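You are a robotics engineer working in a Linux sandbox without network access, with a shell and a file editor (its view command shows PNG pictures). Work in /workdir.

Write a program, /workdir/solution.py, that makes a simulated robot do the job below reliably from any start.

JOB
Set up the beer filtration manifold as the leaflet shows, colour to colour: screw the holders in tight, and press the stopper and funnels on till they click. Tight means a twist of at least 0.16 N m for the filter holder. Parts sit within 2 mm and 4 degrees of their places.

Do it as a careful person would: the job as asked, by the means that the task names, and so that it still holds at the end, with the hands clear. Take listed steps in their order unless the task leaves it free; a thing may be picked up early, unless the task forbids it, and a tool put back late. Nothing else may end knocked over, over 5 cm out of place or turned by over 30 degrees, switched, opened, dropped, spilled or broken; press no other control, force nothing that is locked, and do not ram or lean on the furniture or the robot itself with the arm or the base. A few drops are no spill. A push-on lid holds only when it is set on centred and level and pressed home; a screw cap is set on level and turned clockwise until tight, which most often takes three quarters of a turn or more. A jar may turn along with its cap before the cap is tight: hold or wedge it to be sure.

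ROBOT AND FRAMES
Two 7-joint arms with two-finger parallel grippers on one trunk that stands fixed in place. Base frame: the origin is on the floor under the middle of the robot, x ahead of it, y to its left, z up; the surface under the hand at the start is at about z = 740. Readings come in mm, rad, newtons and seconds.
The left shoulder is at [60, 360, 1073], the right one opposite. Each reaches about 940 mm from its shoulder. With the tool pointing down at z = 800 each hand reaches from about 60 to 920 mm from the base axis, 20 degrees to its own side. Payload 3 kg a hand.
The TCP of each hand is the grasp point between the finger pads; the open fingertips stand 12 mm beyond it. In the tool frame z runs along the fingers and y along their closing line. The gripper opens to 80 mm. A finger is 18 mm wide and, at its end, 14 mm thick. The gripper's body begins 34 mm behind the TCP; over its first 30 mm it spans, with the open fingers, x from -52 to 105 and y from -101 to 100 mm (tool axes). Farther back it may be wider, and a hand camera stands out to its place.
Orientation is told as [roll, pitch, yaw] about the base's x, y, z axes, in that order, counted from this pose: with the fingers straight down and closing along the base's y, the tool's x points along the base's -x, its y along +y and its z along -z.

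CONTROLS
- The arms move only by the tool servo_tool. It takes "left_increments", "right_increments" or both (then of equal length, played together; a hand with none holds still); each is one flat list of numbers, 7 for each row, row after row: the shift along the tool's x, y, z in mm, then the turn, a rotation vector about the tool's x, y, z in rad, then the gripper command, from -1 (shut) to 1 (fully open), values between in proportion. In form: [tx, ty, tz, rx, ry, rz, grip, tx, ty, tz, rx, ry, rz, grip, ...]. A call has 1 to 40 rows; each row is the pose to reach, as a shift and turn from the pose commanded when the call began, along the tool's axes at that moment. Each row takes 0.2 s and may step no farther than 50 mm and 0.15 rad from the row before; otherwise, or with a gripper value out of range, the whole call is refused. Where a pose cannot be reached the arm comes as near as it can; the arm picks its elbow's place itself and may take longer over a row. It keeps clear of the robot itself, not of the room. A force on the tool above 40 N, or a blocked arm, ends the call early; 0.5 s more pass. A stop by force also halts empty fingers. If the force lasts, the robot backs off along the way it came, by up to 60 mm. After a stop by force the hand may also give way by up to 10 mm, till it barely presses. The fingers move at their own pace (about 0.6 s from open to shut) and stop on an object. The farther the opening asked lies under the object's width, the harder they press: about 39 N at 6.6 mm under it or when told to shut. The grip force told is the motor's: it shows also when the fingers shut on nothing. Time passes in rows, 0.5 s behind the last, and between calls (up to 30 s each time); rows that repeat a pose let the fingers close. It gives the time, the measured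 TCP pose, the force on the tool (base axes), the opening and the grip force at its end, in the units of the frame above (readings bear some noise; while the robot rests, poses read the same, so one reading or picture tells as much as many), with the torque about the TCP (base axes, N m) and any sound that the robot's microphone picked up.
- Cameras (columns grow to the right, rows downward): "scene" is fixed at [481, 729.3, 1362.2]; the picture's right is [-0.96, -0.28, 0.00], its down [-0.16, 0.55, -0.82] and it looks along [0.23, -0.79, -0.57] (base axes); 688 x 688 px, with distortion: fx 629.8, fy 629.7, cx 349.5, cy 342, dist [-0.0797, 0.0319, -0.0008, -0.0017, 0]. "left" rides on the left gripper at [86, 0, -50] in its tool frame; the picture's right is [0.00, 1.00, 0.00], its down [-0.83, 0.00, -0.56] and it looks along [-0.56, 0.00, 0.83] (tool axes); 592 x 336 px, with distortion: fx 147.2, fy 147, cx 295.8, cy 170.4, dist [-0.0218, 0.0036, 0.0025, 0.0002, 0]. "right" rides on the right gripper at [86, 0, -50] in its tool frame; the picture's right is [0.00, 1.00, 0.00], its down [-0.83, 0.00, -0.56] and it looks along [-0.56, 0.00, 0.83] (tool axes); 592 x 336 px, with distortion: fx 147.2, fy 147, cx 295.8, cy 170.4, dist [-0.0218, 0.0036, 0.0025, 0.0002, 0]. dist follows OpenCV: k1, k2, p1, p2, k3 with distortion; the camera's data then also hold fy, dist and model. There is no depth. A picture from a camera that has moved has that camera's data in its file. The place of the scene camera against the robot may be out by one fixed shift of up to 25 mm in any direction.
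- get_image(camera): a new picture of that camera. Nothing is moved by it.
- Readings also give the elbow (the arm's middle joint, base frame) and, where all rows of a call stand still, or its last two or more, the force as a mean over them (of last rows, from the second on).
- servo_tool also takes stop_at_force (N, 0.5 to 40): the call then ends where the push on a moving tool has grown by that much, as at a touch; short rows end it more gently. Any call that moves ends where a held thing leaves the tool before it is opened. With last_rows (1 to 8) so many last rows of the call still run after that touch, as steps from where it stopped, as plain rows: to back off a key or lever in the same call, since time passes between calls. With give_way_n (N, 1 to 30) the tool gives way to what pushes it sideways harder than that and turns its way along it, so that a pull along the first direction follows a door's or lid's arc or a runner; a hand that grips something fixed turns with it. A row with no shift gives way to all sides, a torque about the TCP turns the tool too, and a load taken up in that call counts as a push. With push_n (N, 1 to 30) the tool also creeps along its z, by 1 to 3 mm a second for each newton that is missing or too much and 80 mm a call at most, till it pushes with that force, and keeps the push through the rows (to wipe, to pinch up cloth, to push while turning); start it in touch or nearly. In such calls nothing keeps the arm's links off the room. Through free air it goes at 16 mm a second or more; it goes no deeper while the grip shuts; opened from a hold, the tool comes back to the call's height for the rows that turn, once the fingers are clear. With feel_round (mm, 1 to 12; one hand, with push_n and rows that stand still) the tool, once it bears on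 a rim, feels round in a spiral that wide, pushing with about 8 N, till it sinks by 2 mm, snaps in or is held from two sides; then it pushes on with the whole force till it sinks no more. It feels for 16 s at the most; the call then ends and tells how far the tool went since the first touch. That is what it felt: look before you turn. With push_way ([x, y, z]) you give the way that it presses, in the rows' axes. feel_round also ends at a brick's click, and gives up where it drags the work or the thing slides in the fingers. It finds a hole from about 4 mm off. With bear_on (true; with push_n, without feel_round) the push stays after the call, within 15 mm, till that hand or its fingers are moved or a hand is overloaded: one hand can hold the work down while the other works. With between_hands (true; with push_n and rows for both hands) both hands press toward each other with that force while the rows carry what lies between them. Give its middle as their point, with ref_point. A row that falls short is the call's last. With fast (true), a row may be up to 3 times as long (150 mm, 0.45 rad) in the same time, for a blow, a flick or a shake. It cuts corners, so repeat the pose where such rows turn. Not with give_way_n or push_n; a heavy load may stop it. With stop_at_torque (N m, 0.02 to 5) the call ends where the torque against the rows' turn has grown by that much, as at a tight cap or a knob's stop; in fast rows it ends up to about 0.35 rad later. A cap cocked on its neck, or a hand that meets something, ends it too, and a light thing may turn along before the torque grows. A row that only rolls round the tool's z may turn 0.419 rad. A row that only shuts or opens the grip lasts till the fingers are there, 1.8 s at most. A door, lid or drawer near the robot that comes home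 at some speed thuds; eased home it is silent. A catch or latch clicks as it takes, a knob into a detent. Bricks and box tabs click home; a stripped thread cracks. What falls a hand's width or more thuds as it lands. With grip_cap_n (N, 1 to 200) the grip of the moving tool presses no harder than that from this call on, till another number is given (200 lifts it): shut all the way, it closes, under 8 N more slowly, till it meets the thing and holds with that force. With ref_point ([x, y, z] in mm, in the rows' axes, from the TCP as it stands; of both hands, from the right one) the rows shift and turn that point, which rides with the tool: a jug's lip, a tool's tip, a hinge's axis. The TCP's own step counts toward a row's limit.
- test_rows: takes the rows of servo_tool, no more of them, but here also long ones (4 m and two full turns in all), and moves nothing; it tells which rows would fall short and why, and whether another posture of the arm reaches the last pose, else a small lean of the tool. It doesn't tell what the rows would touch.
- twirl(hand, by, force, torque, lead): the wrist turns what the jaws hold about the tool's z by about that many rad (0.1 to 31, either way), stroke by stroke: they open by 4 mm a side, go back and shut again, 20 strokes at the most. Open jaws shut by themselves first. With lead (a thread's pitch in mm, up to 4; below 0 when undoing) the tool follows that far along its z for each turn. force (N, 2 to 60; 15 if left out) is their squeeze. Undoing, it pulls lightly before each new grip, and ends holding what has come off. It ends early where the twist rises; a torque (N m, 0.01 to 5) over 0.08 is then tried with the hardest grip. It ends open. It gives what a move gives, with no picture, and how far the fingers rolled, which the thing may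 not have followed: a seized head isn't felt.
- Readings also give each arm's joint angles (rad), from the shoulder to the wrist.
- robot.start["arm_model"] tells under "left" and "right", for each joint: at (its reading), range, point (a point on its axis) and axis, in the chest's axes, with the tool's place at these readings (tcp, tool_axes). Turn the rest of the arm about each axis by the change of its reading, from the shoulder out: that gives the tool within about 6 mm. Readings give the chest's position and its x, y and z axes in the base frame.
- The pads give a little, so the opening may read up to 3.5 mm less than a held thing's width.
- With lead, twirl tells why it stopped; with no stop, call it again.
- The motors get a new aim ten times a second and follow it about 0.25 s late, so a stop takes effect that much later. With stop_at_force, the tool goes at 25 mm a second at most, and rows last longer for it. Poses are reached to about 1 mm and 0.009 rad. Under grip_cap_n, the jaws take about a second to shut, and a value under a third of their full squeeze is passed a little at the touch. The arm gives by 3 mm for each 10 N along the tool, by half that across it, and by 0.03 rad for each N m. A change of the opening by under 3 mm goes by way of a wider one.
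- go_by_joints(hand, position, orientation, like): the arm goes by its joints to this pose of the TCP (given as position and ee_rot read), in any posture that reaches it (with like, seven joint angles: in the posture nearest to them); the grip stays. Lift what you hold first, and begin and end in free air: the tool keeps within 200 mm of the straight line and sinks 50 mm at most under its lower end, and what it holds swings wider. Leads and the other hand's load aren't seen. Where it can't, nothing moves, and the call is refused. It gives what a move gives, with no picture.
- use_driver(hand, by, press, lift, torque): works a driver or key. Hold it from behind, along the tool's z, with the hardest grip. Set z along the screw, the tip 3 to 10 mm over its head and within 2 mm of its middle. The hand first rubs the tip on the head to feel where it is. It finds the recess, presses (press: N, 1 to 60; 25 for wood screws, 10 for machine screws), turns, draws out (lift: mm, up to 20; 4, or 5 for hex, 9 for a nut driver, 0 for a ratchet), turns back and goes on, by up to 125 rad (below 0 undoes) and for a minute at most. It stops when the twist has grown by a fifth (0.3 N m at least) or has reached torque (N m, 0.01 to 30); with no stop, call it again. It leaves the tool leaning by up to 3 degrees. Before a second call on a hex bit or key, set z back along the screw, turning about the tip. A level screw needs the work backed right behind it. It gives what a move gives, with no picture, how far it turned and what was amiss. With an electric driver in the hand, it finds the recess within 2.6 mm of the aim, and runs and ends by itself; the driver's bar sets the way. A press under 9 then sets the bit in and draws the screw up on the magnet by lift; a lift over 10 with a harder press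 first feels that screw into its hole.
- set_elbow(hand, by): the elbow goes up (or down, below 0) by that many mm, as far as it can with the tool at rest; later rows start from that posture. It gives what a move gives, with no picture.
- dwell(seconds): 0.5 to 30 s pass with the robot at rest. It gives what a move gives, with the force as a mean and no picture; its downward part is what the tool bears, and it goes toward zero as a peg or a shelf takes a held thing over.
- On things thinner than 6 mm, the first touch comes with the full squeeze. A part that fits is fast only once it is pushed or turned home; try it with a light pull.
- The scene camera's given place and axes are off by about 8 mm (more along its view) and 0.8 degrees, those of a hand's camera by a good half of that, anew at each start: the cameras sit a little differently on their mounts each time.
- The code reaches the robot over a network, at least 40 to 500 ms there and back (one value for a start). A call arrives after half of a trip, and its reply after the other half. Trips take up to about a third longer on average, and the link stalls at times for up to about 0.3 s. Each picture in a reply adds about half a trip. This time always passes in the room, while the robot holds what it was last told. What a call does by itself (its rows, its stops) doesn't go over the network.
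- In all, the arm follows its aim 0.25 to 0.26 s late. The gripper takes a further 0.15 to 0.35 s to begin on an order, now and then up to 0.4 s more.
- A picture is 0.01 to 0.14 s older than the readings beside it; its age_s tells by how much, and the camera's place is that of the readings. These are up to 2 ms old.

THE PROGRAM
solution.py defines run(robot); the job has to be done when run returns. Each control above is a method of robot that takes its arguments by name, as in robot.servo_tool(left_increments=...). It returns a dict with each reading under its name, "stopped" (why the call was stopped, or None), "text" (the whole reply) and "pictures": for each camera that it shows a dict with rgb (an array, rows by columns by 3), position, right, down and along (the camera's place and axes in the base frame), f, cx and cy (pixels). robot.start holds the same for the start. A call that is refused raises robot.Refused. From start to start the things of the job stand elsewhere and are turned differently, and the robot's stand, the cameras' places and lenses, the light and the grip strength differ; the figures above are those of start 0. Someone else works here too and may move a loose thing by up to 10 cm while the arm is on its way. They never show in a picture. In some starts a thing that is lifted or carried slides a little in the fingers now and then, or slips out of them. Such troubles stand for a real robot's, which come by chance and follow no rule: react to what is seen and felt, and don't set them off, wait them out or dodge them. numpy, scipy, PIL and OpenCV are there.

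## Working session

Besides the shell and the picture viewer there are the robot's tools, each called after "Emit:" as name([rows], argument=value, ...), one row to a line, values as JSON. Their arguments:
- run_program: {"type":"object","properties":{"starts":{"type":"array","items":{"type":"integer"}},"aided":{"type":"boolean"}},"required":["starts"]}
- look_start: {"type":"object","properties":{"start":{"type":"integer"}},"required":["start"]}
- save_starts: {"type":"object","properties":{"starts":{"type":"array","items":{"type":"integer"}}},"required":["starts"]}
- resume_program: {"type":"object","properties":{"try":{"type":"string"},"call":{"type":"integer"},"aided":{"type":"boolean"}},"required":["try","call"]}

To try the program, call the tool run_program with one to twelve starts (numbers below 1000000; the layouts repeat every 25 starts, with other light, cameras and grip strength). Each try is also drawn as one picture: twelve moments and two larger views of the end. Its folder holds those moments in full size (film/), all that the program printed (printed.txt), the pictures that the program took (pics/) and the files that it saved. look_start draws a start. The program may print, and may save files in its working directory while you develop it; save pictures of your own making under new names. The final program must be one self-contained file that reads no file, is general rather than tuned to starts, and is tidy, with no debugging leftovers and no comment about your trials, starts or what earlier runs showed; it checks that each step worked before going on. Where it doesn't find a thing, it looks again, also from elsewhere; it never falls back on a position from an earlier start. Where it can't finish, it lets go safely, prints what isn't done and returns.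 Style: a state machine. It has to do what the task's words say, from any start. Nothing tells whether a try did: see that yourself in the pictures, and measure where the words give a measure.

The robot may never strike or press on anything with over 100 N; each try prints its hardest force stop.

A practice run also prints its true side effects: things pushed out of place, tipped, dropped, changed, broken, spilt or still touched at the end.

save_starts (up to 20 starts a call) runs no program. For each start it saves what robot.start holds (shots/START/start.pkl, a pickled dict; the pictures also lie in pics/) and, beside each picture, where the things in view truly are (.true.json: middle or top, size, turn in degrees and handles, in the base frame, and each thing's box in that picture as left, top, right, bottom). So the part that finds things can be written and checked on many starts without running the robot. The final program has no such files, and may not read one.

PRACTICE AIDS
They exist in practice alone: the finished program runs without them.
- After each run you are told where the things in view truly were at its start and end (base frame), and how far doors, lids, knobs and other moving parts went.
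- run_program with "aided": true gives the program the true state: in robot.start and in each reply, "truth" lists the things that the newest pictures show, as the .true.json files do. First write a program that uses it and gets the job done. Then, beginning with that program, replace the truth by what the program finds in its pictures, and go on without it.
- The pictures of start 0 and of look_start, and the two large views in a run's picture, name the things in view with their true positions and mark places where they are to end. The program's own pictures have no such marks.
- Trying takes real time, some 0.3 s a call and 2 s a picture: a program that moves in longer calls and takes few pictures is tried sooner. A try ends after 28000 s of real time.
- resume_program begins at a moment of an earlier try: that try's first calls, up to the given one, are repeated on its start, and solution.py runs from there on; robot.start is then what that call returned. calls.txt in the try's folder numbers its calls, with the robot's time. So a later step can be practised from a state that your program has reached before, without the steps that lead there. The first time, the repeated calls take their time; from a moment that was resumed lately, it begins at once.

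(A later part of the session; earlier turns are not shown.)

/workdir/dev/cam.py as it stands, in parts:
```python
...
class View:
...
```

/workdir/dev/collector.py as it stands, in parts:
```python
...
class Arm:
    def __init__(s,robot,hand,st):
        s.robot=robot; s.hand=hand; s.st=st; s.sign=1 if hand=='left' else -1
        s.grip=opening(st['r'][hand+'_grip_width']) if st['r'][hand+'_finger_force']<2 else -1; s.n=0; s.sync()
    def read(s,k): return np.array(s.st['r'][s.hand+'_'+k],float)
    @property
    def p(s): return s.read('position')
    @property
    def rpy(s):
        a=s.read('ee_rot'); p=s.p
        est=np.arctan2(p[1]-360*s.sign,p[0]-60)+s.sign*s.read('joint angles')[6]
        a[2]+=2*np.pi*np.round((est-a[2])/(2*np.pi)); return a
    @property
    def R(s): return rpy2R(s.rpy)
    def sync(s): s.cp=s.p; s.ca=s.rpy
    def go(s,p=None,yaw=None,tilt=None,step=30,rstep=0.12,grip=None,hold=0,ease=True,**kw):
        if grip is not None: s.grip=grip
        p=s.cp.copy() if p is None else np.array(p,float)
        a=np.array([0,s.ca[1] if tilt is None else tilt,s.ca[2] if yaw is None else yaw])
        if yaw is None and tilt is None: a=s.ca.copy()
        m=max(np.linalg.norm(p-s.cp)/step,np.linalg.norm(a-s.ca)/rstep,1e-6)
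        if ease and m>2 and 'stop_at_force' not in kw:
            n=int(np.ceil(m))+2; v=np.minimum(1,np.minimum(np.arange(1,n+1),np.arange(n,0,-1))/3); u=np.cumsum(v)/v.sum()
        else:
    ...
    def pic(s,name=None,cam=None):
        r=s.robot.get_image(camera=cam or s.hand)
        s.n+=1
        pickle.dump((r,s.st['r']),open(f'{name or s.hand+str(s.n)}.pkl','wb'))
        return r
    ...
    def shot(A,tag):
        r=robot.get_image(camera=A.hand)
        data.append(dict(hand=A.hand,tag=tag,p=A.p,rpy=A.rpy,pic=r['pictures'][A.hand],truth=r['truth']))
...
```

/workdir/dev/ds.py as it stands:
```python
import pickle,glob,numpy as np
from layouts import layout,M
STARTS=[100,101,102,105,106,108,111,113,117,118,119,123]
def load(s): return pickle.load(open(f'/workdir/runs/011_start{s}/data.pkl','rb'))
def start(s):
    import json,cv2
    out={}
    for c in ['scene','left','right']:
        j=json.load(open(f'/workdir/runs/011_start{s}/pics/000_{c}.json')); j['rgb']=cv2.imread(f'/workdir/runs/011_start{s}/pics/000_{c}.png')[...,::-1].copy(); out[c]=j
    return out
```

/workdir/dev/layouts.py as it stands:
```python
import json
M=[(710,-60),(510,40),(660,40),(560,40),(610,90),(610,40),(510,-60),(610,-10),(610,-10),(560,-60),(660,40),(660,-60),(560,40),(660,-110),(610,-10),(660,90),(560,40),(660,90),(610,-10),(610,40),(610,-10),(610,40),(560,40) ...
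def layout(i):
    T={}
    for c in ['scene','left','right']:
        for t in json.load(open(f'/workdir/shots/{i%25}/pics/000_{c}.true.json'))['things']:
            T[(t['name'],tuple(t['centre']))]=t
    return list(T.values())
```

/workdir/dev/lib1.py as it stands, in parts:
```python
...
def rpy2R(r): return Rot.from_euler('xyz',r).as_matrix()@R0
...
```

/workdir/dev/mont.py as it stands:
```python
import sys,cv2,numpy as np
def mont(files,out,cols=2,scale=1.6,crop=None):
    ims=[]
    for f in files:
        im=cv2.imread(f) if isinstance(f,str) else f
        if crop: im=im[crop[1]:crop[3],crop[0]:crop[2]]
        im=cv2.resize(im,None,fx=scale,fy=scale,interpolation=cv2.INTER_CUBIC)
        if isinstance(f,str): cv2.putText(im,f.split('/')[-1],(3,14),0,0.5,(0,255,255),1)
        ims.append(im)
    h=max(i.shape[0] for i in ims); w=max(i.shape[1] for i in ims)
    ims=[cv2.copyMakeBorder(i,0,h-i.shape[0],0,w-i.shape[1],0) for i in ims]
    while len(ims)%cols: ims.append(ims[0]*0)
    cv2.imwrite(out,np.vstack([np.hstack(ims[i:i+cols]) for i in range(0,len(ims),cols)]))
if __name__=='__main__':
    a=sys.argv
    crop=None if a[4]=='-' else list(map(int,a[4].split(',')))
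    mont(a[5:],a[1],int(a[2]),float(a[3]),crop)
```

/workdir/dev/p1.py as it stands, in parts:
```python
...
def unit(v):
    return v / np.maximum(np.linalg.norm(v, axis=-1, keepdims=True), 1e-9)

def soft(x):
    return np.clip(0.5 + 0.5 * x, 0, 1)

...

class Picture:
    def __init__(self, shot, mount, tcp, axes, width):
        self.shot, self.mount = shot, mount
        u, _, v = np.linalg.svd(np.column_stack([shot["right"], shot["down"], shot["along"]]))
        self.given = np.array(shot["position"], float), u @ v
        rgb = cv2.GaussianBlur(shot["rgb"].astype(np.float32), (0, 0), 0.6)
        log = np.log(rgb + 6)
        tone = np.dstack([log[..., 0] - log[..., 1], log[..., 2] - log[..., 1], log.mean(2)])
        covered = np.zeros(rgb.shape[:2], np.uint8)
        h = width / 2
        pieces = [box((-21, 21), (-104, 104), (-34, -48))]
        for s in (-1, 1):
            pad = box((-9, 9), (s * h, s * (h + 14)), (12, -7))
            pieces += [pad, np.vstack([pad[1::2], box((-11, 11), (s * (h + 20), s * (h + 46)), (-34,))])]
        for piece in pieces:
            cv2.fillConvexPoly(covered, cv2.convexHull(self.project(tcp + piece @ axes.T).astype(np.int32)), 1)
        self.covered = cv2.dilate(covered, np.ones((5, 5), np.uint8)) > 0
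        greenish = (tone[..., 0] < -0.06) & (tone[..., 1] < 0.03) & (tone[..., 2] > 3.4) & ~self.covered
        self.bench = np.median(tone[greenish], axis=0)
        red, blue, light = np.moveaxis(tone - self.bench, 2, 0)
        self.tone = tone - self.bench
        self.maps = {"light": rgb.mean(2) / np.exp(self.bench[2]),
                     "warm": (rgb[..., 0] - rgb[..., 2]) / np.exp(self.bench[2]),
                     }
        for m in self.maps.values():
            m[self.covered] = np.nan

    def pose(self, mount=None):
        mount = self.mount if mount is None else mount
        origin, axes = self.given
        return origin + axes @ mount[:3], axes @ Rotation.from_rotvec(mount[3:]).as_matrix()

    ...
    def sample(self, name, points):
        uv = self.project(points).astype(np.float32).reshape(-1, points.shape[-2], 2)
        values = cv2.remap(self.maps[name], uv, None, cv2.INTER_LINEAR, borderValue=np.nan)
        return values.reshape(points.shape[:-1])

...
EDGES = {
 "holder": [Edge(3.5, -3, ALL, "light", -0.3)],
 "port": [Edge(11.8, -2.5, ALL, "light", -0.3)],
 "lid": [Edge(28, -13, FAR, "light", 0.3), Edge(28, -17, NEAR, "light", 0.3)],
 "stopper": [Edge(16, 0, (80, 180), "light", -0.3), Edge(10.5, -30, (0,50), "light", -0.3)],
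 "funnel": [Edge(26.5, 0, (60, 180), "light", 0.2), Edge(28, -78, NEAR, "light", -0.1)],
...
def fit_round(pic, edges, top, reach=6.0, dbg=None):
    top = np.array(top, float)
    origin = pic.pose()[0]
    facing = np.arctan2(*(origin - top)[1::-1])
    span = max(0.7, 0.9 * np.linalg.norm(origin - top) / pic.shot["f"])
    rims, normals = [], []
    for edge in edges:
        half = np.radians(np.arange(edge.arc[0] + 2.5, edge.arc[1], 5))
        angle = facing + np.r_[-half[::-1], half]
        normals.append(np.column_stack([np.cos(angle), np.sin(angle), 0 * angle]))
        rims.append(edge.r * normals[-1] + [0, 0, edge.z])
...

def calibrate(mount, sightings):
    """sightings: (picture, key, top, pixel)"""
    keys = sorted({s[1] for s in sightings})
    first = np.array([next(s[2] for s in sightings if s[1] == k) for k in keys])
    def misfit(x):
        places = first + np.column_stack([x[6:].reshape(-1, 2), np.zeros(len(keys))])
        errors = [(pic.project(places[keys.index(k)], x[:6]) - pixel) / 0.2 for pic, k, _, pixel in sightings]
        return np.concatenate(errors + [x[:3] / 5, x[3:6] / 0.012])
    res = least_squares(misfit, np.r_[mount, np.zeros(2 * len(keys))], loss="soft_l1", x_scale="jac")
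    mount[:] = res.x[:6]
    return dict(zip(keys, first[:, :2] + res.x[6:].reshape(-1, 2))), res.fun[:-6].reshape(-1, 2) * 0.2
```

```bash
cd /workdir/dev; cat > t8.py <<'E'
from ds import *; from cam import *; import cv2
from mont import mont
from lib1 import rpy2R
np.set_printoptions(precision=2,suppress=True,linewidth=200)
ims=[]
for s in [117,119]:
    m,d=load(s)
    C=[e for e in d if e['tag']=='C' and e['hand']=='left']
    for k in (0,2):
        ims.append(View(C[k]['pic']).top(m[0],m[1],812,160,0.7)[...,::-1])
mont(ims,'a.png',4,1.0)
for s in STARTS[:6]+[119]:
    m,d=load(s)
    for h in ['left','right']:
        D=[e for e in d if e['hand']==h]
        Q=Rot.from_matrix([rpy2R(e['rpy']).T@View(e['pic']).R0 for e in D]); mean=Q.mean()
        dev=(Q*mean.inv()).as_rotvec()*1000
        A=np.vstack([np.c_[np.eye(3),rpy2R(e['rpy']).T[:,:2]] for e in D]); x=np.linalg.lstsq(A,dev.ravel(),rcond=None)[0]
        print(s,h,mean.as_euler('xyz',degrees=True),dev.std(0),x,(A@x-dev.ravel()).std().round(2))
E
python3 t8.py
```

```text
100 left [-34.27   0.02  90.06] [0.49 0.89 0.71] [ 0.75  0.64  0.01  0.85 -0.87] 0.58
100 right [-34.29   0.04  90.08] [0.66 0.8  0.46] [ 0.25  0.8   0.    0.32 -0.92] 0.59
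101 left [-34.31   0.03  90.06] [0.86 0.86 0.75] [ 0.74  0.9   0.02  0.99 -1.03] 0.67
101 right [-34.29   0.02  90.06] [1.08 0.89 0.61] [ 0.04  1.56  0.02  0.54 -1.81] 0.63
102 left [-34.24  -0.02  89.95] [0.81 0.83 0.58] [ 0.38  0.59  0.    0.27 -0.83] 0.69
102 right [-34.24  -0.03  89.98] [0.74 0.73 0.56] [-0.47  0.17 -0.01 -0.57 -0.15] 0.66
105 left [-34.21  -0.01  90.09] [0.42 0.55 0.74] [-0.07 -0.24 -0.   -0.06  0.29] 0.57
105 right [-34.18  -0.01  90.14] [0.83 0.57 1.95] [-0.18  0.34  0.   -0.14 -0.45] 1.26
106 left [-34.24   0.01  89.96] [0.68 0.62 0.87] [ 0.35  0.84  0.01  0.24 -1.1 ] 0.62
106 right [-34.23   0.02  89.97] [0.59 0.51 0.4 ] [ 0.02  0.19 -0.   -0.   -0.24] 0.5
108 left [-34.24  -0.03  89.96] [0.59 0.71 0.6 ] [-0.83  0.4  -0.02 -1.05 -0.42] 0.51
108 right [-34.23  -0.03  89.94] [0.59 0.64 0.87] [-0.55  0.34 -0.   -0.63 -0.45] 0.67
119 left [-34.21  -0.04  90.03] [0.95 0.62 0.74] [-0.44 -0.82  0.   -0.5   1.  ] 0.7
119 right [-34.18  -0.04  90.02] [0.84 1.01 0.98] [-1.2  -0.6  -0.04 -1.45  0.65] 0.81
```

View /workdir/dev/a.png

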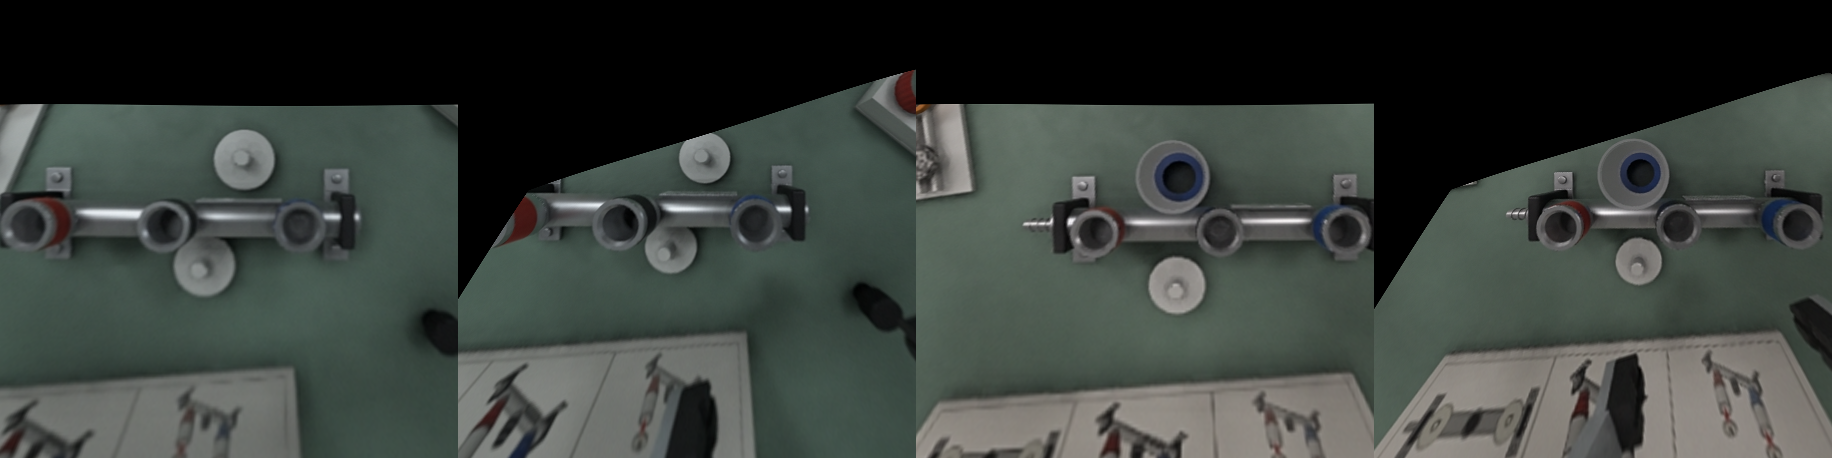

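```bash
cd /workdir/dev; python3 - <<'E'
s=open('layouts.py').read()
s=s.replace("def layout(i):","M[17]=(660,40); M[19]=(610,90)\ndef layout(i):"); open('layouts.py','w').write(s)
s=open('ds.py').read()
s=s.replace("def load(s): return pickle.load(open(f'/workdir/runs/011_start{s}/data.pkl','rb'))","def load(s): return np.array(M[s%25],float),pickle.load(open(f'/workdir/runs/011_start{s}/data.pkl','rb'))[1]"); open('ds.py','w').write(s)
s=open('p1.py').read()
a=s.index('class Picture:'); b=s.index('        rgb = cv2.Gauss')
s=s[:a]+'''def camera_axes(shot):
    u, _, v = np.linalg.svd(np.column_stack([shot["right"], shot["down"], shot["along"]]))
    return u @ v

class Mount:
    def __init__(self, shot, tcp):
        self.given = np.r_[(shot["position"] - tcp) @ camera_axes(shot), 0, 0, 0]
        self.sightings = []
        self.adopt(self.given)

    def adopt(self, values):
        self.shift, self.turn = values[:3], Rotation.from_rotvec(values[3:6]).as_matrix()

    def note(self, pic, key, point):
        self.sightings.append((key, point, pic.tcp, pic.given_axes, unit((point - pic.origin) @ pic.axes)))

    def calibrate(self):
        keys, *rest = zip(*self.sightings)
        points, tcps, axes, rays = map(np.array, rest)
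        marks = list(dict.fromkeys(keys))
        which = np.array([marks.index(key) for key in keys])
        first = points[[keys.index(mark) for mark in marks]]

        def misfit(x):
            self.adopt(x)
            places = first + np.pad(x[6:].reshape(-1, 2), ((0, 0), (0, 1)))
            seen = (np.einsum("ni,nij->nj", places[which] - tcps, axes) - self.shift) @ self.turn
            return np.r_[(unit(seen) - rays).ravel() / 0.001, (x[:6] - self.given) / np.repeat([6, 0.012], 3)]

        best = least_squares(misfit, np.r_[self.given, np.zeros(2 * len(marks))], loss="soft_l1", x_scale="jac")
        self.adopt(best.x)
        self.res = best.fun[:-6].reshape(-1, 3)
        self.x = best.x[:6]
        return dict(zip(marks, first[:, :2] + best.x[6:].reshape(-1, 2)))

class Picture:
    def __init__(self, shot, mount, tcp, axes, width):
        self.shot, self.mount, self.tcp, self.given_axes = shot, mount, tcp, camera_axes(shot)
'''+s[b:]
a=s.index('    def pose('); b=s.index('        depth = ')
s=s[:a]+'''    @property
    def origin(self):
        return self.tcp + self.given_axes @ self.mount.shift

    @property
    def axes(self):
        return self.given_axes @ self.mount.turn

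    def project(self, points):
        q = (points - self.origin) @ self.axes
'''+s[b:]
s=s.replace("pic.pose()[0]","pic.origin")
s=s[:s.index('def calibrate(mount, sightings)')]
open('p1.py','w').write(s)
E
cat > t7.py <<'E'
from ds import *; from p1 import *; from lib1 import rpy2R
import sys,pickle
np.set_printoptions(precision=2,suppress=True,linewidth=200)
K={'filter holder':('holder',792),'filter funnel':('funnel',818),'funnel lid':('lid',765),'rubber stopper':('stopper',770),'sintered disc':('disc',760.5),'gasket ring':('gasket',758)}
def things(e,m):
    T=[(K[t['name']][0],np.array([*t['centre'][:2],K[t['name']][1]])) for t in e['truth'] if t['name'] in K and t['tilt']==0]
    return T+[('port',np.array([m[0],m[1]+k*95,812.])) for k in (-1,0,1)]
def pics(s,h,x=None):
    m,d=load(s); d=[e for e in d if e['hand']==h]; mount=Mount(d[0]['pic'],d[0]['p'])
    if x is not None: mount.adopt(x)
    return m,mount,[(e,Picture(e['pic'],mount,e['p'],rpy2R(e['rpy']),80)) for e in d]
if __name__=='__main__':
  out={}
  for s in STARTS:
    for h in ['left','right']:
        m,mount,P=pics(s,h)
        for it in range(2):
            mount.sightings=[]
            for e,p in P:
                for k,t in things(e,m):
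                    o=p.origin; dist=np.linalg.norm(o-t)
                    if k not in('holder','port','gasket') or dist>260 or (o[2]-t[2])<0.55*dist: continue
                    f,q=fit_round(p,EDGES[k],t,12 if it==0 else 3)
                    if q>0.5:
                        f[2]+=EDGES[k][0].z; mount.note(p,(k,*t[:2]),f)
            pl=mount.calibrate()
        err=np.array([v-k[1:] for k,v in pl.items()]); res=mount.res
        kinds=np.array([x[0][0] for x in mount.sightings])
        print(s,h[0],len(kinds),(mount.x-mount.given)[:3],mount.x[3:]*1000,'bias',err.mean(0),'sd',err.std(0),*[f'{k} {np.sqrt((res[kinds==k]**2).mean()):.2f}' for k in sorted(set(kinds))],'ports',np.array([v-k[1:] for k,v in pl.items() if k[0]=='port']).ravel())
        out[s,h]=mount.x
  pickle.dump(out,open('mounts.pkl','wb'))
E
time python3 t7.py | cut -c1-170
```

```text
100 l 21 [ 3.18 -4.71 -2.94] [ 1.08 -0.1  -6.98] bias [0.07 0.1 ] sd [0.2  0.37] holder 0.73 port 0.97 ports [ 0.41 -0.46  0.07  0.14 -0.17  0.01]
100 r 18 [-2.38  0.84 -1.46] [-7.74 -6.13  2.05] bias [-0.05  0.18] sd [0.34 0.42] gasket 0.58 port 0.85 ports [-0.58  0.46 -0.04 -0.09  0.2  -0.44]
101 l 19 [ 5.03  1.12 -1.14] [-1.12  2.92 -0.16] bias [-0.25  0.16] sd [0.2  0.52] holder 0.77 port 1.12 ports [ 0.05  0.38 -0.06  0.19 -0.45 -0.51]
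101 r 20 [ 6.11 -0.87 -7.22] [-0.59 -2.35  2.25] bias [ 0.1  -0.18] sd [0.13 0.33] gasket 0.58 port 0.87 ports [ 0.1  -0.43  0.17 -0.07  0.08  0.42]
102 l 18 [-1.9  -0.66  9.4 ] [-10.05  -1.86   3.07] bias [0.17 0.07] sd [0.32 0.34] holder 0.19 port 1.14 ports [-0.06 -0.39  0.04  0.06 -0.08 -0.19]
102 r 18 [-2.16 -0.42  3.92] [1.77 1.87 2.41] bias [-0.07  0.05] sd [0.14 0.24] gasket 0.52 port 1.02 ports [-0.19 -0.1  -0.03 -0.01  0.12  0.41]
105 l 19 [4.7  5.25 0.57] [-3.79 -0.07  6.1 ] bias [-0.13 -0.04] sd [0.27 0.21] holder 0.34 port 1.16 ports [-0.01 -0.04 -0.09  0.17 -0.37 -0.27]
105 r 6 [-2.18 -6.97  3.61] [ 1.98  3.53 -3.59] bias [0.27 0.94] sd [0.28 0.97] gasket 0.16 port 0.11 ports [-0.06  1.66  0.24  1.59]
106 l 18 [-1.39 -1.34  1.37] [-1.24 -0.88 -6.14] bias [0.01 0.19] sd [0.31 0.19] holder 0.77 port 0.86 ports [ 0.14  0.3   0.1   0.23 -0.09 -0.05]
106 r 20 [ 3.19 -0.27 -4.84] [-7.12  3.53 -2.25] bias [-0.06  0.16] sd [0.21 0.3 ] gasket 0.77 port 1.02 ports [ 0.01  0.16 -0.18  0.03 -0.4   0.39]
108 l 19 [2.81 3.39 1.91] [-3.68 -3.79  5.48] bias [ 0.08 -0.14] sd [0.27 0.24] holder 0.65 port 1.04 ports [-0.15 -0.   -0.04  0.06 -0.2  -0.19]
108 r 19 [-0.55 -5.35 -4.94] [-11.38   4.09   4.48] bias [0.03 0.12] sd [0.34 0.35] gasket 0.91 port 0.73 ports [-0.05  0.04  0.01 -0.16 -0.06  0.02]
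111 l 19 [-3.68  6.52 -0.19] [-3.33 10.84 -9.09] bias [-0.11  0.  ] sd [0.26 0.09] holder 0.54 port 0.83 ports [ 0.19  0.11 -0.06  0.08 -0.39 -0.08]
111 r 18 [-7.54 -0.51 -0.57] [ 2.14 -2.65 -5.68] bias [0.02 0.04] sd [0.16 0.12] gasket 0.53 port 0.89 ports [-0.09  0.21 -0.06 -0.12 -0.16  0.09]
113 l 24 [ 1.92  2.42 -4.15] [-3.08  3.41 -6.92] bias [0.06 0.03] sd [0.11 0.3 ] holder 0.80 port 1.30 ports [-0.11 -0.28  0.    0.12  0.07  0.27]
113 r 18 [4.53 1.3  7.33] [-4.41 -9.3  -4.88] bias [-0.14  0.16] sd [0.26 0.17] gasket 0.66 port 1.13 ports [-0.23  0.05 -0.    0.02 -0.04  0.08]
117 l 16 [-4.37  0.49  3.66] [ 4.78 -0.08 -2.85] bias [-0.16 -0.28] sd [0.28 0.26] holder 0.75 port 0.89 ports [-0.65 -0.6  -0.24  0.06  0.1  -0.14]
117 r 17 [ 2.53  4.13 -1.74] [-2.12  6.32 -0.34] bias [-0.06 -0.22] sd [0.28 0.23] gasket 0.49 port 0.94 ports [-0.34 -0.11 -0.32  0.07  0.07 -0.28]
118 l 20 [1.21 1.11 0.03] [-0.8  -7.94 -6.5 ] bias [-0.27  0.01] sd [0.09 0.22] holder 0.30 port 1.51 ports [-0.23 -0.09 -0.25  0.15 -0.24 -0.25]
118 r 19 [-1.16  0.34  1.03] [-10.14   3.41   4.94] bias [-0.06  0.11] sd [0.25 0.14] gasket 0.69 port 1.02 ports [-0.4   0.15  0.03 -0.11  0.3   0.09]
119 l 25 [ -3.23   2.19 -13.26] [-0.11 -4.36  4.52] bias [-0.15  0.25] sd [0.07 0.31] holder 0.67 port 1.18 ports [-0.06  0.13 -0.1  -0.23 -0.25  0.19]
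119 r 20 [-6.32  2.62  5.34] [-6.16 -0.95 -8.31] bias [-0.31  0.06] sd [0.24 0.6 ] gasket 0.63 port 0.70 ports [-0.16 -0.05 -0.13  0.19 -0.21  1.15]
123 l 17 [ 3.63 -1.84 10.06] [-10.63 -10.89  -2.95] bias [-0.09  0.14] sd [0.21 0.29] holder 0.20 port 0.98 ports [ 0.28 -0.16 -0.    0.08 -0.22 -0.16]
123 r 19 [ 2.2  -1.44  0.53] [-4.29 -4.25  4.  ] bias [ 0.09 -0.11] sd [0.1  0.32] gasket 0.96 port 1.24 ports [-0.02 -0.18  0.04 -0.19  0.03  0.14]
real	0m41.785s
user	0m41.196s
sys	0m0.640s
```

```bash
cd /workdir/dev; cat > t9.py <<'E'
from t7 import *
import collections,time
MT=pickle.load(open('mounts.pkl','rb'))
R=collections.defaultdict(list); PH=collections.defaultdict(list); tp=tf=0;nf=0
for s in STARTS:
    for h in ['left','right']:
        t0=time.time(); m,mount,P=pics(s,h,MT[s,h]); tp+=time.time()-t0
        if (s,h)==(105,'right'):
            for e,p in P: print(e['tag'],(e['pic']['position']-e['p'])@camera_axes(e['pic']),p.bench)
        for e,p in P:
            for k,t in things(e,m):
                o=p.origin; dist=np.linalg.norm(o-t)
                if dist>200 or (o[2]-t[2])<0.5*dist: continue
                uv=p.project(t)
                if not(40<uv[0]<550 and 30<uv[1]<215): continue
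                d={}; t0=time.time(); f,q=fit_round(p,EDGES[k],t,6,d); tf+=time.time()-t0; nf+=1
                u=unit((o-t)[:2]); er=(f-t)[:2]
                R[k].append([er@u,er@[-u[1],u[0]],q,d['dr'],s,dist,np.degrees(np.arccos((o[2]-t[2])/dist))])
print(tp,tf,nf)
for k,v in R.items():
    v=np.array(v); ok=np.hypot(v[:,0],v[:,1])<2
    print(k,len(v),'bad',(~ok).sum(),'mean',v[ok,:4].mean(0),'sd',v[ok,:4].std(0),'q pct',np.percentile(v[ok,2],[0,5,25]))
    for r in v[~ok][:6]: print('    ',r)
E
python3 t9.py
```

```text
S1 [  1.3  -41.03 -89.87] [-0.18 -0.1   4.54]
S2 [  1.   -41.4  -90.02] [-0.18 -0.1   4.53]
S3 [  1.07 -41.09 -89.72] [-0.18 -0.1   4.53]
C [  0.97 -41.24 -89.69] [-0.18 -0.1   4.45]
C [  1.54 -43.38 -91.3 ] [-0.17 -0.1   4.4 ]
C [  1.62 -41.65 -90.2 ] [-0.18 -0.1   4.37]
C [  0.73 -41.04 -89.86] [-0.18 -0.1   4.36]
C [ -1.57 -41.52 -89.91] [-0.17 -0.1   4.48]
filter funnel [ -0.52 -40.82 -89.42] [-0.17 -0.1   4.49]
filter funnel [ -0.45 -41.11 -89.68] [-0.17 -0.1   4.47]
funnel lid [ -0.74 -40.92 -89.53] [-0.18 -0.1   4.5 ]
sintered disc [  1.13 -41.09 -89.62] [-0.18 -0.1   4.42]
gasket ring [  1.17 -41.22 -89.39] [-0.18 -0.1   4.46]
funnel lid [  0.57 -40.91 -89.67] [-0.18 -0.1   4.57]
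sintered disc [  1.48 -41.81 -90.12] [-0.18 -0.1   4.49]
gasket ring [  1.   -40.84 -89.76] [-0.18 -0.1   4.42]
12.214176177978516 7.0779736042022705 702
port 296 bad 3 mean [0.08 0.   0.81 0.55] sd [0.47 0.23 0.1  0.16] q pct [0.34 0.63 0.75]
     [ -2.17   0.33   0.85   0.71 105.   167.39  54.38]
     [  2.24  -0.23   0.3    0.15 111.    98.16  17.46]
     [ -0.91  -2.55   0.3    0.34 111.   115.02  35.5 ]
lid 94 bad 2 mean [ 0.81  0.2   0.85 -0.53] sd [0.49 0.39 0.1  0.17] q pct [0.58 0.63 0.8 ]
     [  1.95  -0.9    0.77  -0.94 105.   167.22  46.55]
     [  0.96   2.1    0.17  -0.11 108.   146.16  42.41]
funnel 74 bad 10 mean [ 0.16 -0.02  0.61  0.06] sd [0.59 0.35 0.11 0.17] q pct [0.35 0.39 0.55]
     [ -4.81   0.23   0.23  -0.03 105.   118.26  12.51]
     [ -2.9    0.71   0.3   -0.26 105.   106.43   5.25]
     [ -7.19   0.44   0.29  -0.2  105.   168.43  10.39]
     [ -3.28   0.26   0.27  -0.25 105.    99.33  14.42]
     [ -2.03   0.41   0.51   0.56 105.   167.19  55.37]
     [ -6.53  -0.01   0.14  -0.14 113.   122.76  14.84]
holder 49 bad 0 mean [ 0.09 -0.16  0.98  0.14] sd [0.34 0.42 0.04 0.16] q pct [0.7  0.94 0.98]
stopper 25 bad 0 mean [ 0.86 -0.07  0.8  -0.36] sd [0.38 0.42 0.1  0.21] q pct [0.57 0.63 0.76]
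disc 69 bad 0 mean [ 0.41  0.1   0.51 -0.36] sd [0.49 0.39 0.06 0.19] q pct [0.36 0.41 0.47]
gasket 95 bad 0 mean [ 0.08 -0.04  0.53 -0.01] sd [0.44 0.37 0.08 0.11] q pct [0.39 0.43 0.47]
```

```bash
cd /workdir/dev; cat > t10.py <<'E'
from t7 import *
import collections,time,p1
MT=pickle.load(open('mounts.pkl','rb'))
import os
if not os.path.exists('/tmp/cases.pkl'):
    C=[]
    for s in STARTS:
        for h in ['left','right']:
            if (s,h)==(105,'right'): continue
            m,mount,P=pics(s,h,MT[s,h])
            for i,(e,p) in enumerate(P):
                for k,t in things(e,m):
                    o=p.origin; dist=np.linalg.norm(o-t)
                    if dist>200 or (o[2]-t[2])<0.5*dist: continue
                    uv=p.project(t)
                    if not(40<uv[0]<550 and 30<uv[1]<215): continue
                    C.append((s,h,i,k,t))
    pickle.dump(C,open('/tmp/cases.pkl','wb'))
C=pickle.load(open('/tmp/cases.pkl','rb'))
def cases(kinds=None):
    cur=None
    for s,h,i,k,t in C:
        if kinds and k not in kinds: continue
        if cur!=(s,h): cur=(s,h); m,mount,P=pics(s,h,MT[s,h])
        yield s,P[i][0],P[i][1],k,t
def probe(E):
    D=collections.defaultdict(list)
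    for s,e,p,k,t in cases(E):
        o=p.origin; facing=np.arctan2(*(o-t)[1::-1]); span=max(.7,.9*np.linalg.norm(o-t)/147)
        for j,ed in enumerate(E[k]):
            ph=np.radians(np.arange(-177.5,180,5)); ph=ph[(abs(np.degrees(ph))>ed.arc[0])&(abs(np.degrees(ph))<ed.arc[1])]
            n=np.c_[np.cos(ph+facing),np.sin(ph+facing),0*ph]; w=np.linspace(-2.2,2.2,23)
            pts=t+[0,0,ed.z]+(ed.r+w[:,None,None])*n
            pr=np.nan_to_num((p.sample(ed.map,pts-span*n)-p.sample(ed.map,pts+span*n))/ed.step)
            st=pr.max(0); pk=np.maximum(pr-0.7*st,0)+1e-9; off=w@pk/pk.sum(0)
            q=pts[11]; slope=-((o[:2]-q[:,:2])*n[:,:2]).sum(1)/(o[2]-q[:,2])
            D[k,j]+=list(zip(abs(np.degrees(ph)),st,off,slope))
    for (k,j),v in sorted(D.items()):
        v=np.array(v); g=v[(v[:,1]>0.5)&(abs(v[:,2])<1.9)]
        A=np.c_[np.ones(len(g)),g[:,3]]; x=np.linalg.lstsq(A,g[:,2],rcond=None)[0]
        bins=[(v[(v[:,0]>a)&(v[:,0]<a+30)]) for a in range(0,180,30)]
        print(k,tuple(E[k][j]),'dr,dz',x,'sd %.2f'%(A@x-g[:,2]).std(),'|',*['%.1f/%+.2f'%(np.median(b[:,1]),np.median(b[:,2])) for b in bins if len(b)])
if __name__=='__main__':
  probe({
 "port": [Edge(12.3, -2.5, ALL, "light", -0.3),Edge(18, 0, (60,180), "light", 0.3)],
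 "lid": [Edge(28, -13, (90,180), "light", 0.3), Edge(28, -17, (0,90), "light", 0.3)],
 "stopper": [Edge(16, 0, (80, 180), "light", -0.3), Edge(10.5, -30, (0,90), "light", -0.3),Edge(16, -16, (0,90), "light", -0.3)],
 "funnel": [Edge(26.5, 0, ALL, "light", 0.2), Edge(24.7, 0, ALL, "light", -0.2), Edge(28, -78, (0,90), "light", -0.1)],
 "gasket": [Edge(22.5, 0, (90,180), "warm", 0.5), Edge(22.5, -5, (0,90), "warm", 0.5), Edge(18, -5, (90,180), "warm", -0.5), Edge(18, 0, (0,90), "warm", -0.5)],
 "disc": [Edge(17.5, 0, (90,180), "light", -0.3), Edge(17.5, -7.5, (0,90), "light", -0.3)],
 "holder": [Edge(3.5, -3, ALL, "light", -0.3),Edge(23, 0, (60,180), "light", 0.3),Edge(18.5, -1, ALL, "light", -0.2)],
})
E
python3 t10.py
```

```text
disc (17.5, 0, (90, 180), 'light', -0.3) dr,dz [ 0.1  -1.07] sd 0.65 | 1.1/-0.31 0.8/-0.68 0.7/-1.05
disc (17.5, -7.5, (0, 90), 'light', -0.3) dr,dz [0.32 0.7 ] sd 0.62 | 1.0/-0.16 1.0/+0.03 1.0/+0.29
funnel (26.5, 0, (0, 180), 'light', 0.2) dr,dz [ 0.54 -0.89] sd 0.44 | 1.0/+1.16 1.3/+0.96 1.7/+0.37 1.4/-0.00 1.2/-0.11 1.2/-0.19
funnel (24.7, 0, (0, 180), 'light', -0.2) dr,dz [-0.52 -0.99] sd 0.55 | 1.8/+0.08 1.1/-0.07 0.8/-0.49 0.9/-1.18 0.7/-1.69 0.6/-1.87
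funnel (28, -78, (0, 90), 'light', -0.1) dr,dz [ 0.04 -0.18] sd 0.69 | 1.5/+0.12 1.2/+0.15 0.5/+0.40
gasket (22.5, 0, (90, 180), 'warm', 0.5) dr,dz [-0.2 -0.1] sd 0.41 | 1.1/-0.19 1.0/-0.28 0.9/-0.30
gasket (22.5, -5, (0, 90), 'warm', 0.5) dr,dz [-0.    1.48] sd 0.43 | 1.0/-0.63 1.1/-0.50 1.2/+0.02
gasket (18, -5, (90, 180), 'warm', -0.5) dr,dz [0.44 1.03] sd 0.37 | 1.1/+0.66 0.8/+1.16 0.7/+1.23
gasket (18, 0, (0, 90), 'warm', -0.5) dr,dz [ 0.   -0.78] sd 0.40 | 1.1/+0.42 1.2/+0.30 1.2/-0.10
holder (3.5, -3, (0, 180), 'light', -0.3) dr,dz [ 0.13 -0.1 ] sd 0.44 | 1.3/+0.17 1.4/+0.20 1.6/+0.20 1.6/+0.16 1.3/+0.12 1.2/-0.03
holder (23, 0, (60, 180), 'light', 0.3) dr,dz [-0.2  -0.71] sd 0.53 | 0.6/-0.15 0.7/-0.58 0.6/-0.74 0.6/-0.90
holder (18.5, -1, (0, 180), 'light', -0.2) dr,dz [-0.01 -0.43] sd 0.70 | 0.9/+0.27 0.9/+0.38 1.1/+0.31 1.5/-0.16 1.7/-0.50 1.6/-0.64
lid (28, -13, (90, 180), 'light', 0.3) dr,dz [-0.23 -1.59] sd 0.43 | 2.1/-0.67 1.8/-1.17 1.7/-1.43
lid (28, -17, (0, 90), 'light', 0.3) dr,dz [0.12 0.39] sd 0.48 | 2.4/+0.09 2.5/+0.07 2.4/+0.13
port (12.3, -2.5, (0, 180), 'light', -0.3) dr,dz [ 0.2  -0.08] sd 0.51 | 1.4/+0.28 1.4/+0.29 1.3/+0.14 1.4/-0.00 1.3/+0.05 1.4/+0.02
port (18, 0, (60, 180), 'light', 0.3) dr,dz [-0.1  -0.77] sd 0.52 | 1.0/-0.15 0.7/-0.38 0.7/-0.58 0.8/-0.83
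stopper (16, 0, (80, 180), 'light', -0.3) dr,dz [-0.3  -0.94] sd 0.41 | 1.2/-0.22 1.1/-0.55 1.0/-0.95 0.9/-1.20
stopper (10.5, -30, (0, 90), 'light', -0.3) dr,dz [0.69 0.68] sd 0.53 | 0.8/+0.29 0.8/+0.30 0.6/+1.33
stopper (16, -16, (0, 90), 'light', -0.3) dr,dz [-0.22 -1.39] sd 0.64 | 0.7/+1.06 0.9/-0.01 1.0/-0.13
```

```bash
cd /workdir/dev; cat > t11.py <<'E'
from t7 import *
from mont import mont
def classes(tone):
    red, blue, light = np.moveaxis(tone, 2, 0)
    grey = 0.87 * red + 0.49 * blue
    plain = soft((0.22 - np.hypot(red - 0.16, blue - 0.09)) / 0.05)
    neutral = plain * soft((grey - 0.085) / 0.03)
    black = soft((-0.75 - light) / 0.15) * soft((0.35 - np.hypot(red - 0.16, blue - 0.09)) / 0.08)
    return dict(bench=soft((0.085 - grey) / 0.03) * soft((0.16 - np.hypot(red, blue)) / 0.04) * (1 - black),
        grey=neutral * (1 - black), white=neutral * soft((light + 0.05) / 0.12), black=black,
        red=soft((red - 0.55) / 0.15) * soft((blue + 0.2) / 0.1), blue=soft((blue - red - 0.45) / 0.2),
        orange=soft((0.09 - blue - 0.4) / 0.12) * soft((red - 0.35) / 0.1))
COL=dict(bench=(0,130,0),grey=(110,110,110),white=(145,145,145),black=(255,0,255),red=(0,0,255),blue=(255,0,0),orange=(0,160,255))
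ims=[]
for s,h,i in [(108,'right',1),(113,'left',1),(102,'right',3),(101,'right',2),(117,'left',3),(119,'left',2)]:
    m,mount,P=pics(s,h); p=P[i][1]; C=classes(p.tone)
    im=sum(C[k][...,None]*np.array(COL[k]) for k in C); im[p.covered]*=0.3
    ims+=[np.clip(p.shot['rgb'][...,::-1]*1.4,0,255).astype(np.uint8),np.clip(im,0,255).astype(np.uint8)]
mont([np.vstack(ims[i:i+2]) for i in range(0,12,2)],'a.png',3,1.1)
E
python3 t11.py
```

```text
(no output)
```

View /workdir/dev/a.png

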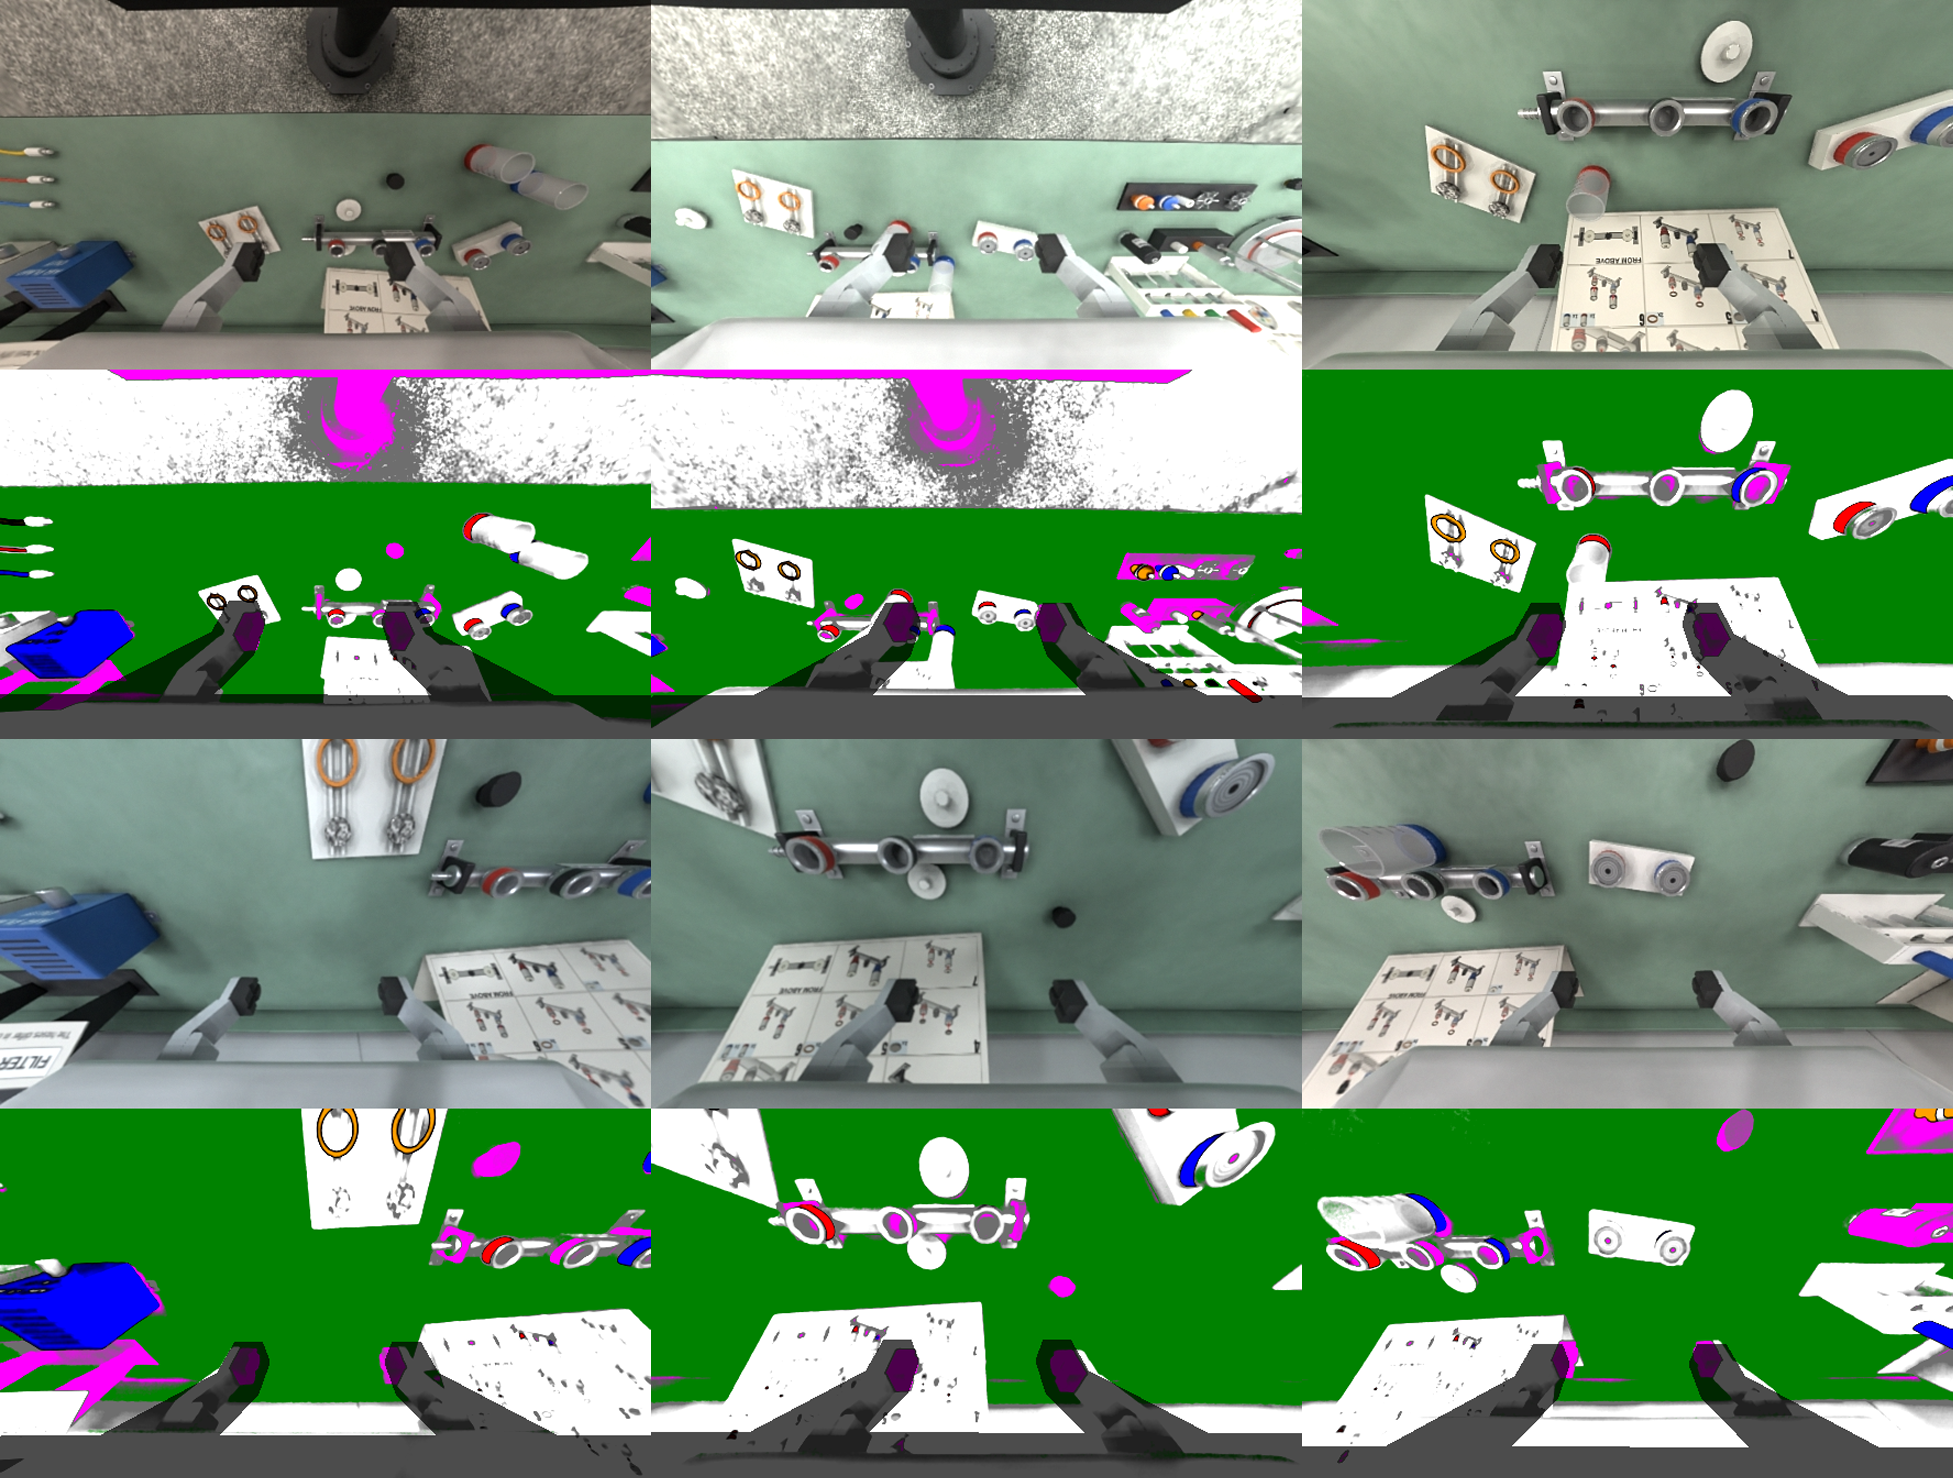

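```bash
cd /workdir; cut -c1-260 runs/009_start0/printed.txt | head -40; python3 - <<'E'
import pickle,numpy as np
r,st=pickle.load(open('runs/010_start0/fun1.pkl','rb')); print(list(st.keys())); print(list(r.keys()))
P=np.array([[*(s:=pickle.load(open(f'shots/{i}/start.pkl','rb')))['left_position'],*s['right_position'],*s['left_ee_rot'],*s['right_ee_rot']] for i in range(25)])
print(P.min(0),P.max(0),(P[:,1]-P[:,4]).min())
E
grep -h -i "snap" runs/0*/printed.txt | cut -c1-300 | head -4
```

```text
twirl t 92.9 p [709.9, 34.9, 841.7] rot [-0.003, -0.007, 2.194] F [0.9, 0.1, 0.5] M [0.02, 0.05, -0.02] w 69.3 ff 0.0 stop the twist at the wrist rose to the torque asked for ['left_mean force: [0.24, -0.12, -0.1]', 'right_mean force: [0.11, -0.18, -0.05]', 'f
   T {'name': 'filter holder', 'centre': [710.0, 35.0, 817.0], 'size': [46.0, 46.0, 46.0], 'yaw': 26.0, 'tilt': 0, 'foot_top_z': [794.0, 840.0]}
shut t 97.3 p [709.9, 36.0, 841.1] rot [0.0, -0.007, 1.642] F [0.7, -0.2, 0.5] M [-0.02, 0.01, 0.01] w 45.4 ff 38.5 stop None ['left_mean force: [0.11, 0.11, 0.15]', 'right_mean force: [0.14, -0.14, 0.05]']
turn t 98.5 p [709.9, 36.0, 841.1] rot [0.0, -0.005, 1.642] F [1.3, -0.2, 0.4] M [-0.05, 0.02, 0.02] w 45.4 ff 38.5 stop None ['left_mean force: [1.71, -0.2, -0.1]', 'right_mean force: [0.14, 0.23, 0.37]']
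turn t 99.8 p [709.9, 36.0, 841.1] rot [-0.004, -0.005, 1.641] F [7.5, -4.9, 0.9] M [-0.05, 0.39, 0.25] w 45.4 ff 39.1 stop None ['left_mean force: [6.32, -3.74, 0.28]', 'right_mean force: [0.35, -0.01, -0.09]']
turn t 101.0 p [709.9, 36.1, 841.0] rot [-0.006, -0.005, 1.639] F [8.5, -8.1, -0.1] M [0.0, -0.01, 0.17] w 45.4 ff 39.0 stop None ['left_mean force: [7.86, -5.25, -0.01]', 'right_mean force: [-0.08, -0.06, 0.01]']
turn t 102.2 p [709.8, 36.1, 841.0] rot [-0.007, -0.003, 1.637] F [13.0, -9.7, -0.6] M [-0.02, -0.19, 0.13] w 45.4 ff 39.0 stop None ['left_mean force: [11.88, -7.28, -0.29]', 'right_mean force: [0.17, -0.25, -0.05]']
turn t 103.5 p [709.9, 36.2, 840.9] rot [-0.009, 0.0, 1.636] F [9.3, -12.0, -0.2] M [-0.15, -0.19, 0.07] w 45.4 ff 38.4 stop None ['left_mean force: [10.28, -11.21, 0.11]', 'right_mean force: [-0.38, -0.08, -0.27]']
turn t 104.7 p [709.8, 36.3, 840.9] rot [-0.012, 0.0, 1.63] F [13.2, -15.7, 0.0] M [-0.16, 0.37, 0.2] w 45.4 ff 38.5 stop None ['left_mean force: [12.24, -15.4, -0.19]', 'right_mean force: [0.28, -0.2, -0.04]']
   deviation [-2.9  4.4  1.8] [ 0.005 -0.006  0.057]
   deviation [-52.8   5.6  22.4] [-0.005 -0.017  1.629]
   deviation [-61.8   5.6  32.1] [0. 0. 0.]
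   deviation [ 108.1 -259.4  -48. ] [-0.003 -0.018  1.629]
sintered disc down t 117.7 p [749.8, -334.3, 768.3] rot [0.0, 0.0, 0.0] F [0.1, 0.7, -0.4] M [0.01, 0.01, -0.01] w 49.9 ff 0.0 stop None []
shut t 120.1 p [749.7, -334.3, 768.3] rot [0.0, 0.0, 0.0] F [-0.5, 0.8, -1.4] M [-0.07, -0.01, 0.02] w 33.7 ff 10.6 stop None ['left_mean force: [-0.01, -0.13, 0.05]', 'right_mean force: [-0.01, -0.18, 0.01]']
up t 122.8 p [748.7, -334.6, 899.3] rot [0.0, 0.0, 0.0] F [0.1, -1.0, -0.9] M [0.01, -0.02, 0.01] w 33.7 ff 10.3 stop None []
Traceback (most recent call last):
  File "solution.py", line 76, in run
    Rr.go([*port,z],step=1,stop_at_force=2); Rr.brief('in')
    ~~~~~^^^^^^^^^^^^^^^^^^^^^^^^^^^^^^^^^^
  File "solution.py", line 34, in go
    return s.call(s.rows(p,R,step,rstep,grip,hold),**kw)
           ~~~~~~^^^^^^^^^^^^^^^^^^^^^^^^^^^^^^^^^^^^^^^
  File "solution.py", line 16, in call
    r=s.robot.servo_tool(**{s.hand+'_increments':[float(v) for row in rows for v in row]},**kw)
Refused: increments must be a list of 7 to 280 entries
['stopped', 'text', 'time_s', 'left_position', 'left_ee_rot', 'left_force', 'left_mean force', 'left_moment', 'left_grip_width', 'left_finger_force', 'left_joint angles', 'left_elbow', 'right_position', 'right_ee_rot', 'right_force', 'right_mean force', 'right_moment', 'right_grip_width', 'right_finger_force', 'right_joint angles', 'right_elbow', "left joints allow a turn about the tool's z of", 'chest position', 'chest axes', 'truth', 'pictures']
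['stopped', 'text', 'taken', 'truth', 'pictures']
[ 4.6790e+02  5.5700e+01  1.0063e+03  4.5660e+02 -4.2720e+02  1.0087e+03
  0.0000e+00 -1.0000e-03  0.0000e+00  0.0000e+00  0.0000e+00  0.0000e+00] [ 674.9  370.3 1110.3  672.3  -57.6 1107.2    0.     0.     0.     0.
    0.     0. ] 368.6
press t 151.1 p [709.8, -60.2, 829.9] rot [-0.002, 0.002, 0.0] F [-13.2, 5.2, 7.6] M [0.03, 0.08, 0.0] w 30.4 ff 39.1 stop None ['heard: snap']
press t 195.0 p [711.1, 34.7, 907.7] rot [0.005 0.002 0.005] F [3.1, 2.2, 2.8] M [0.05, 0.01, -0.02] w 51.8 ff 38.6 ['heard: snap']
```

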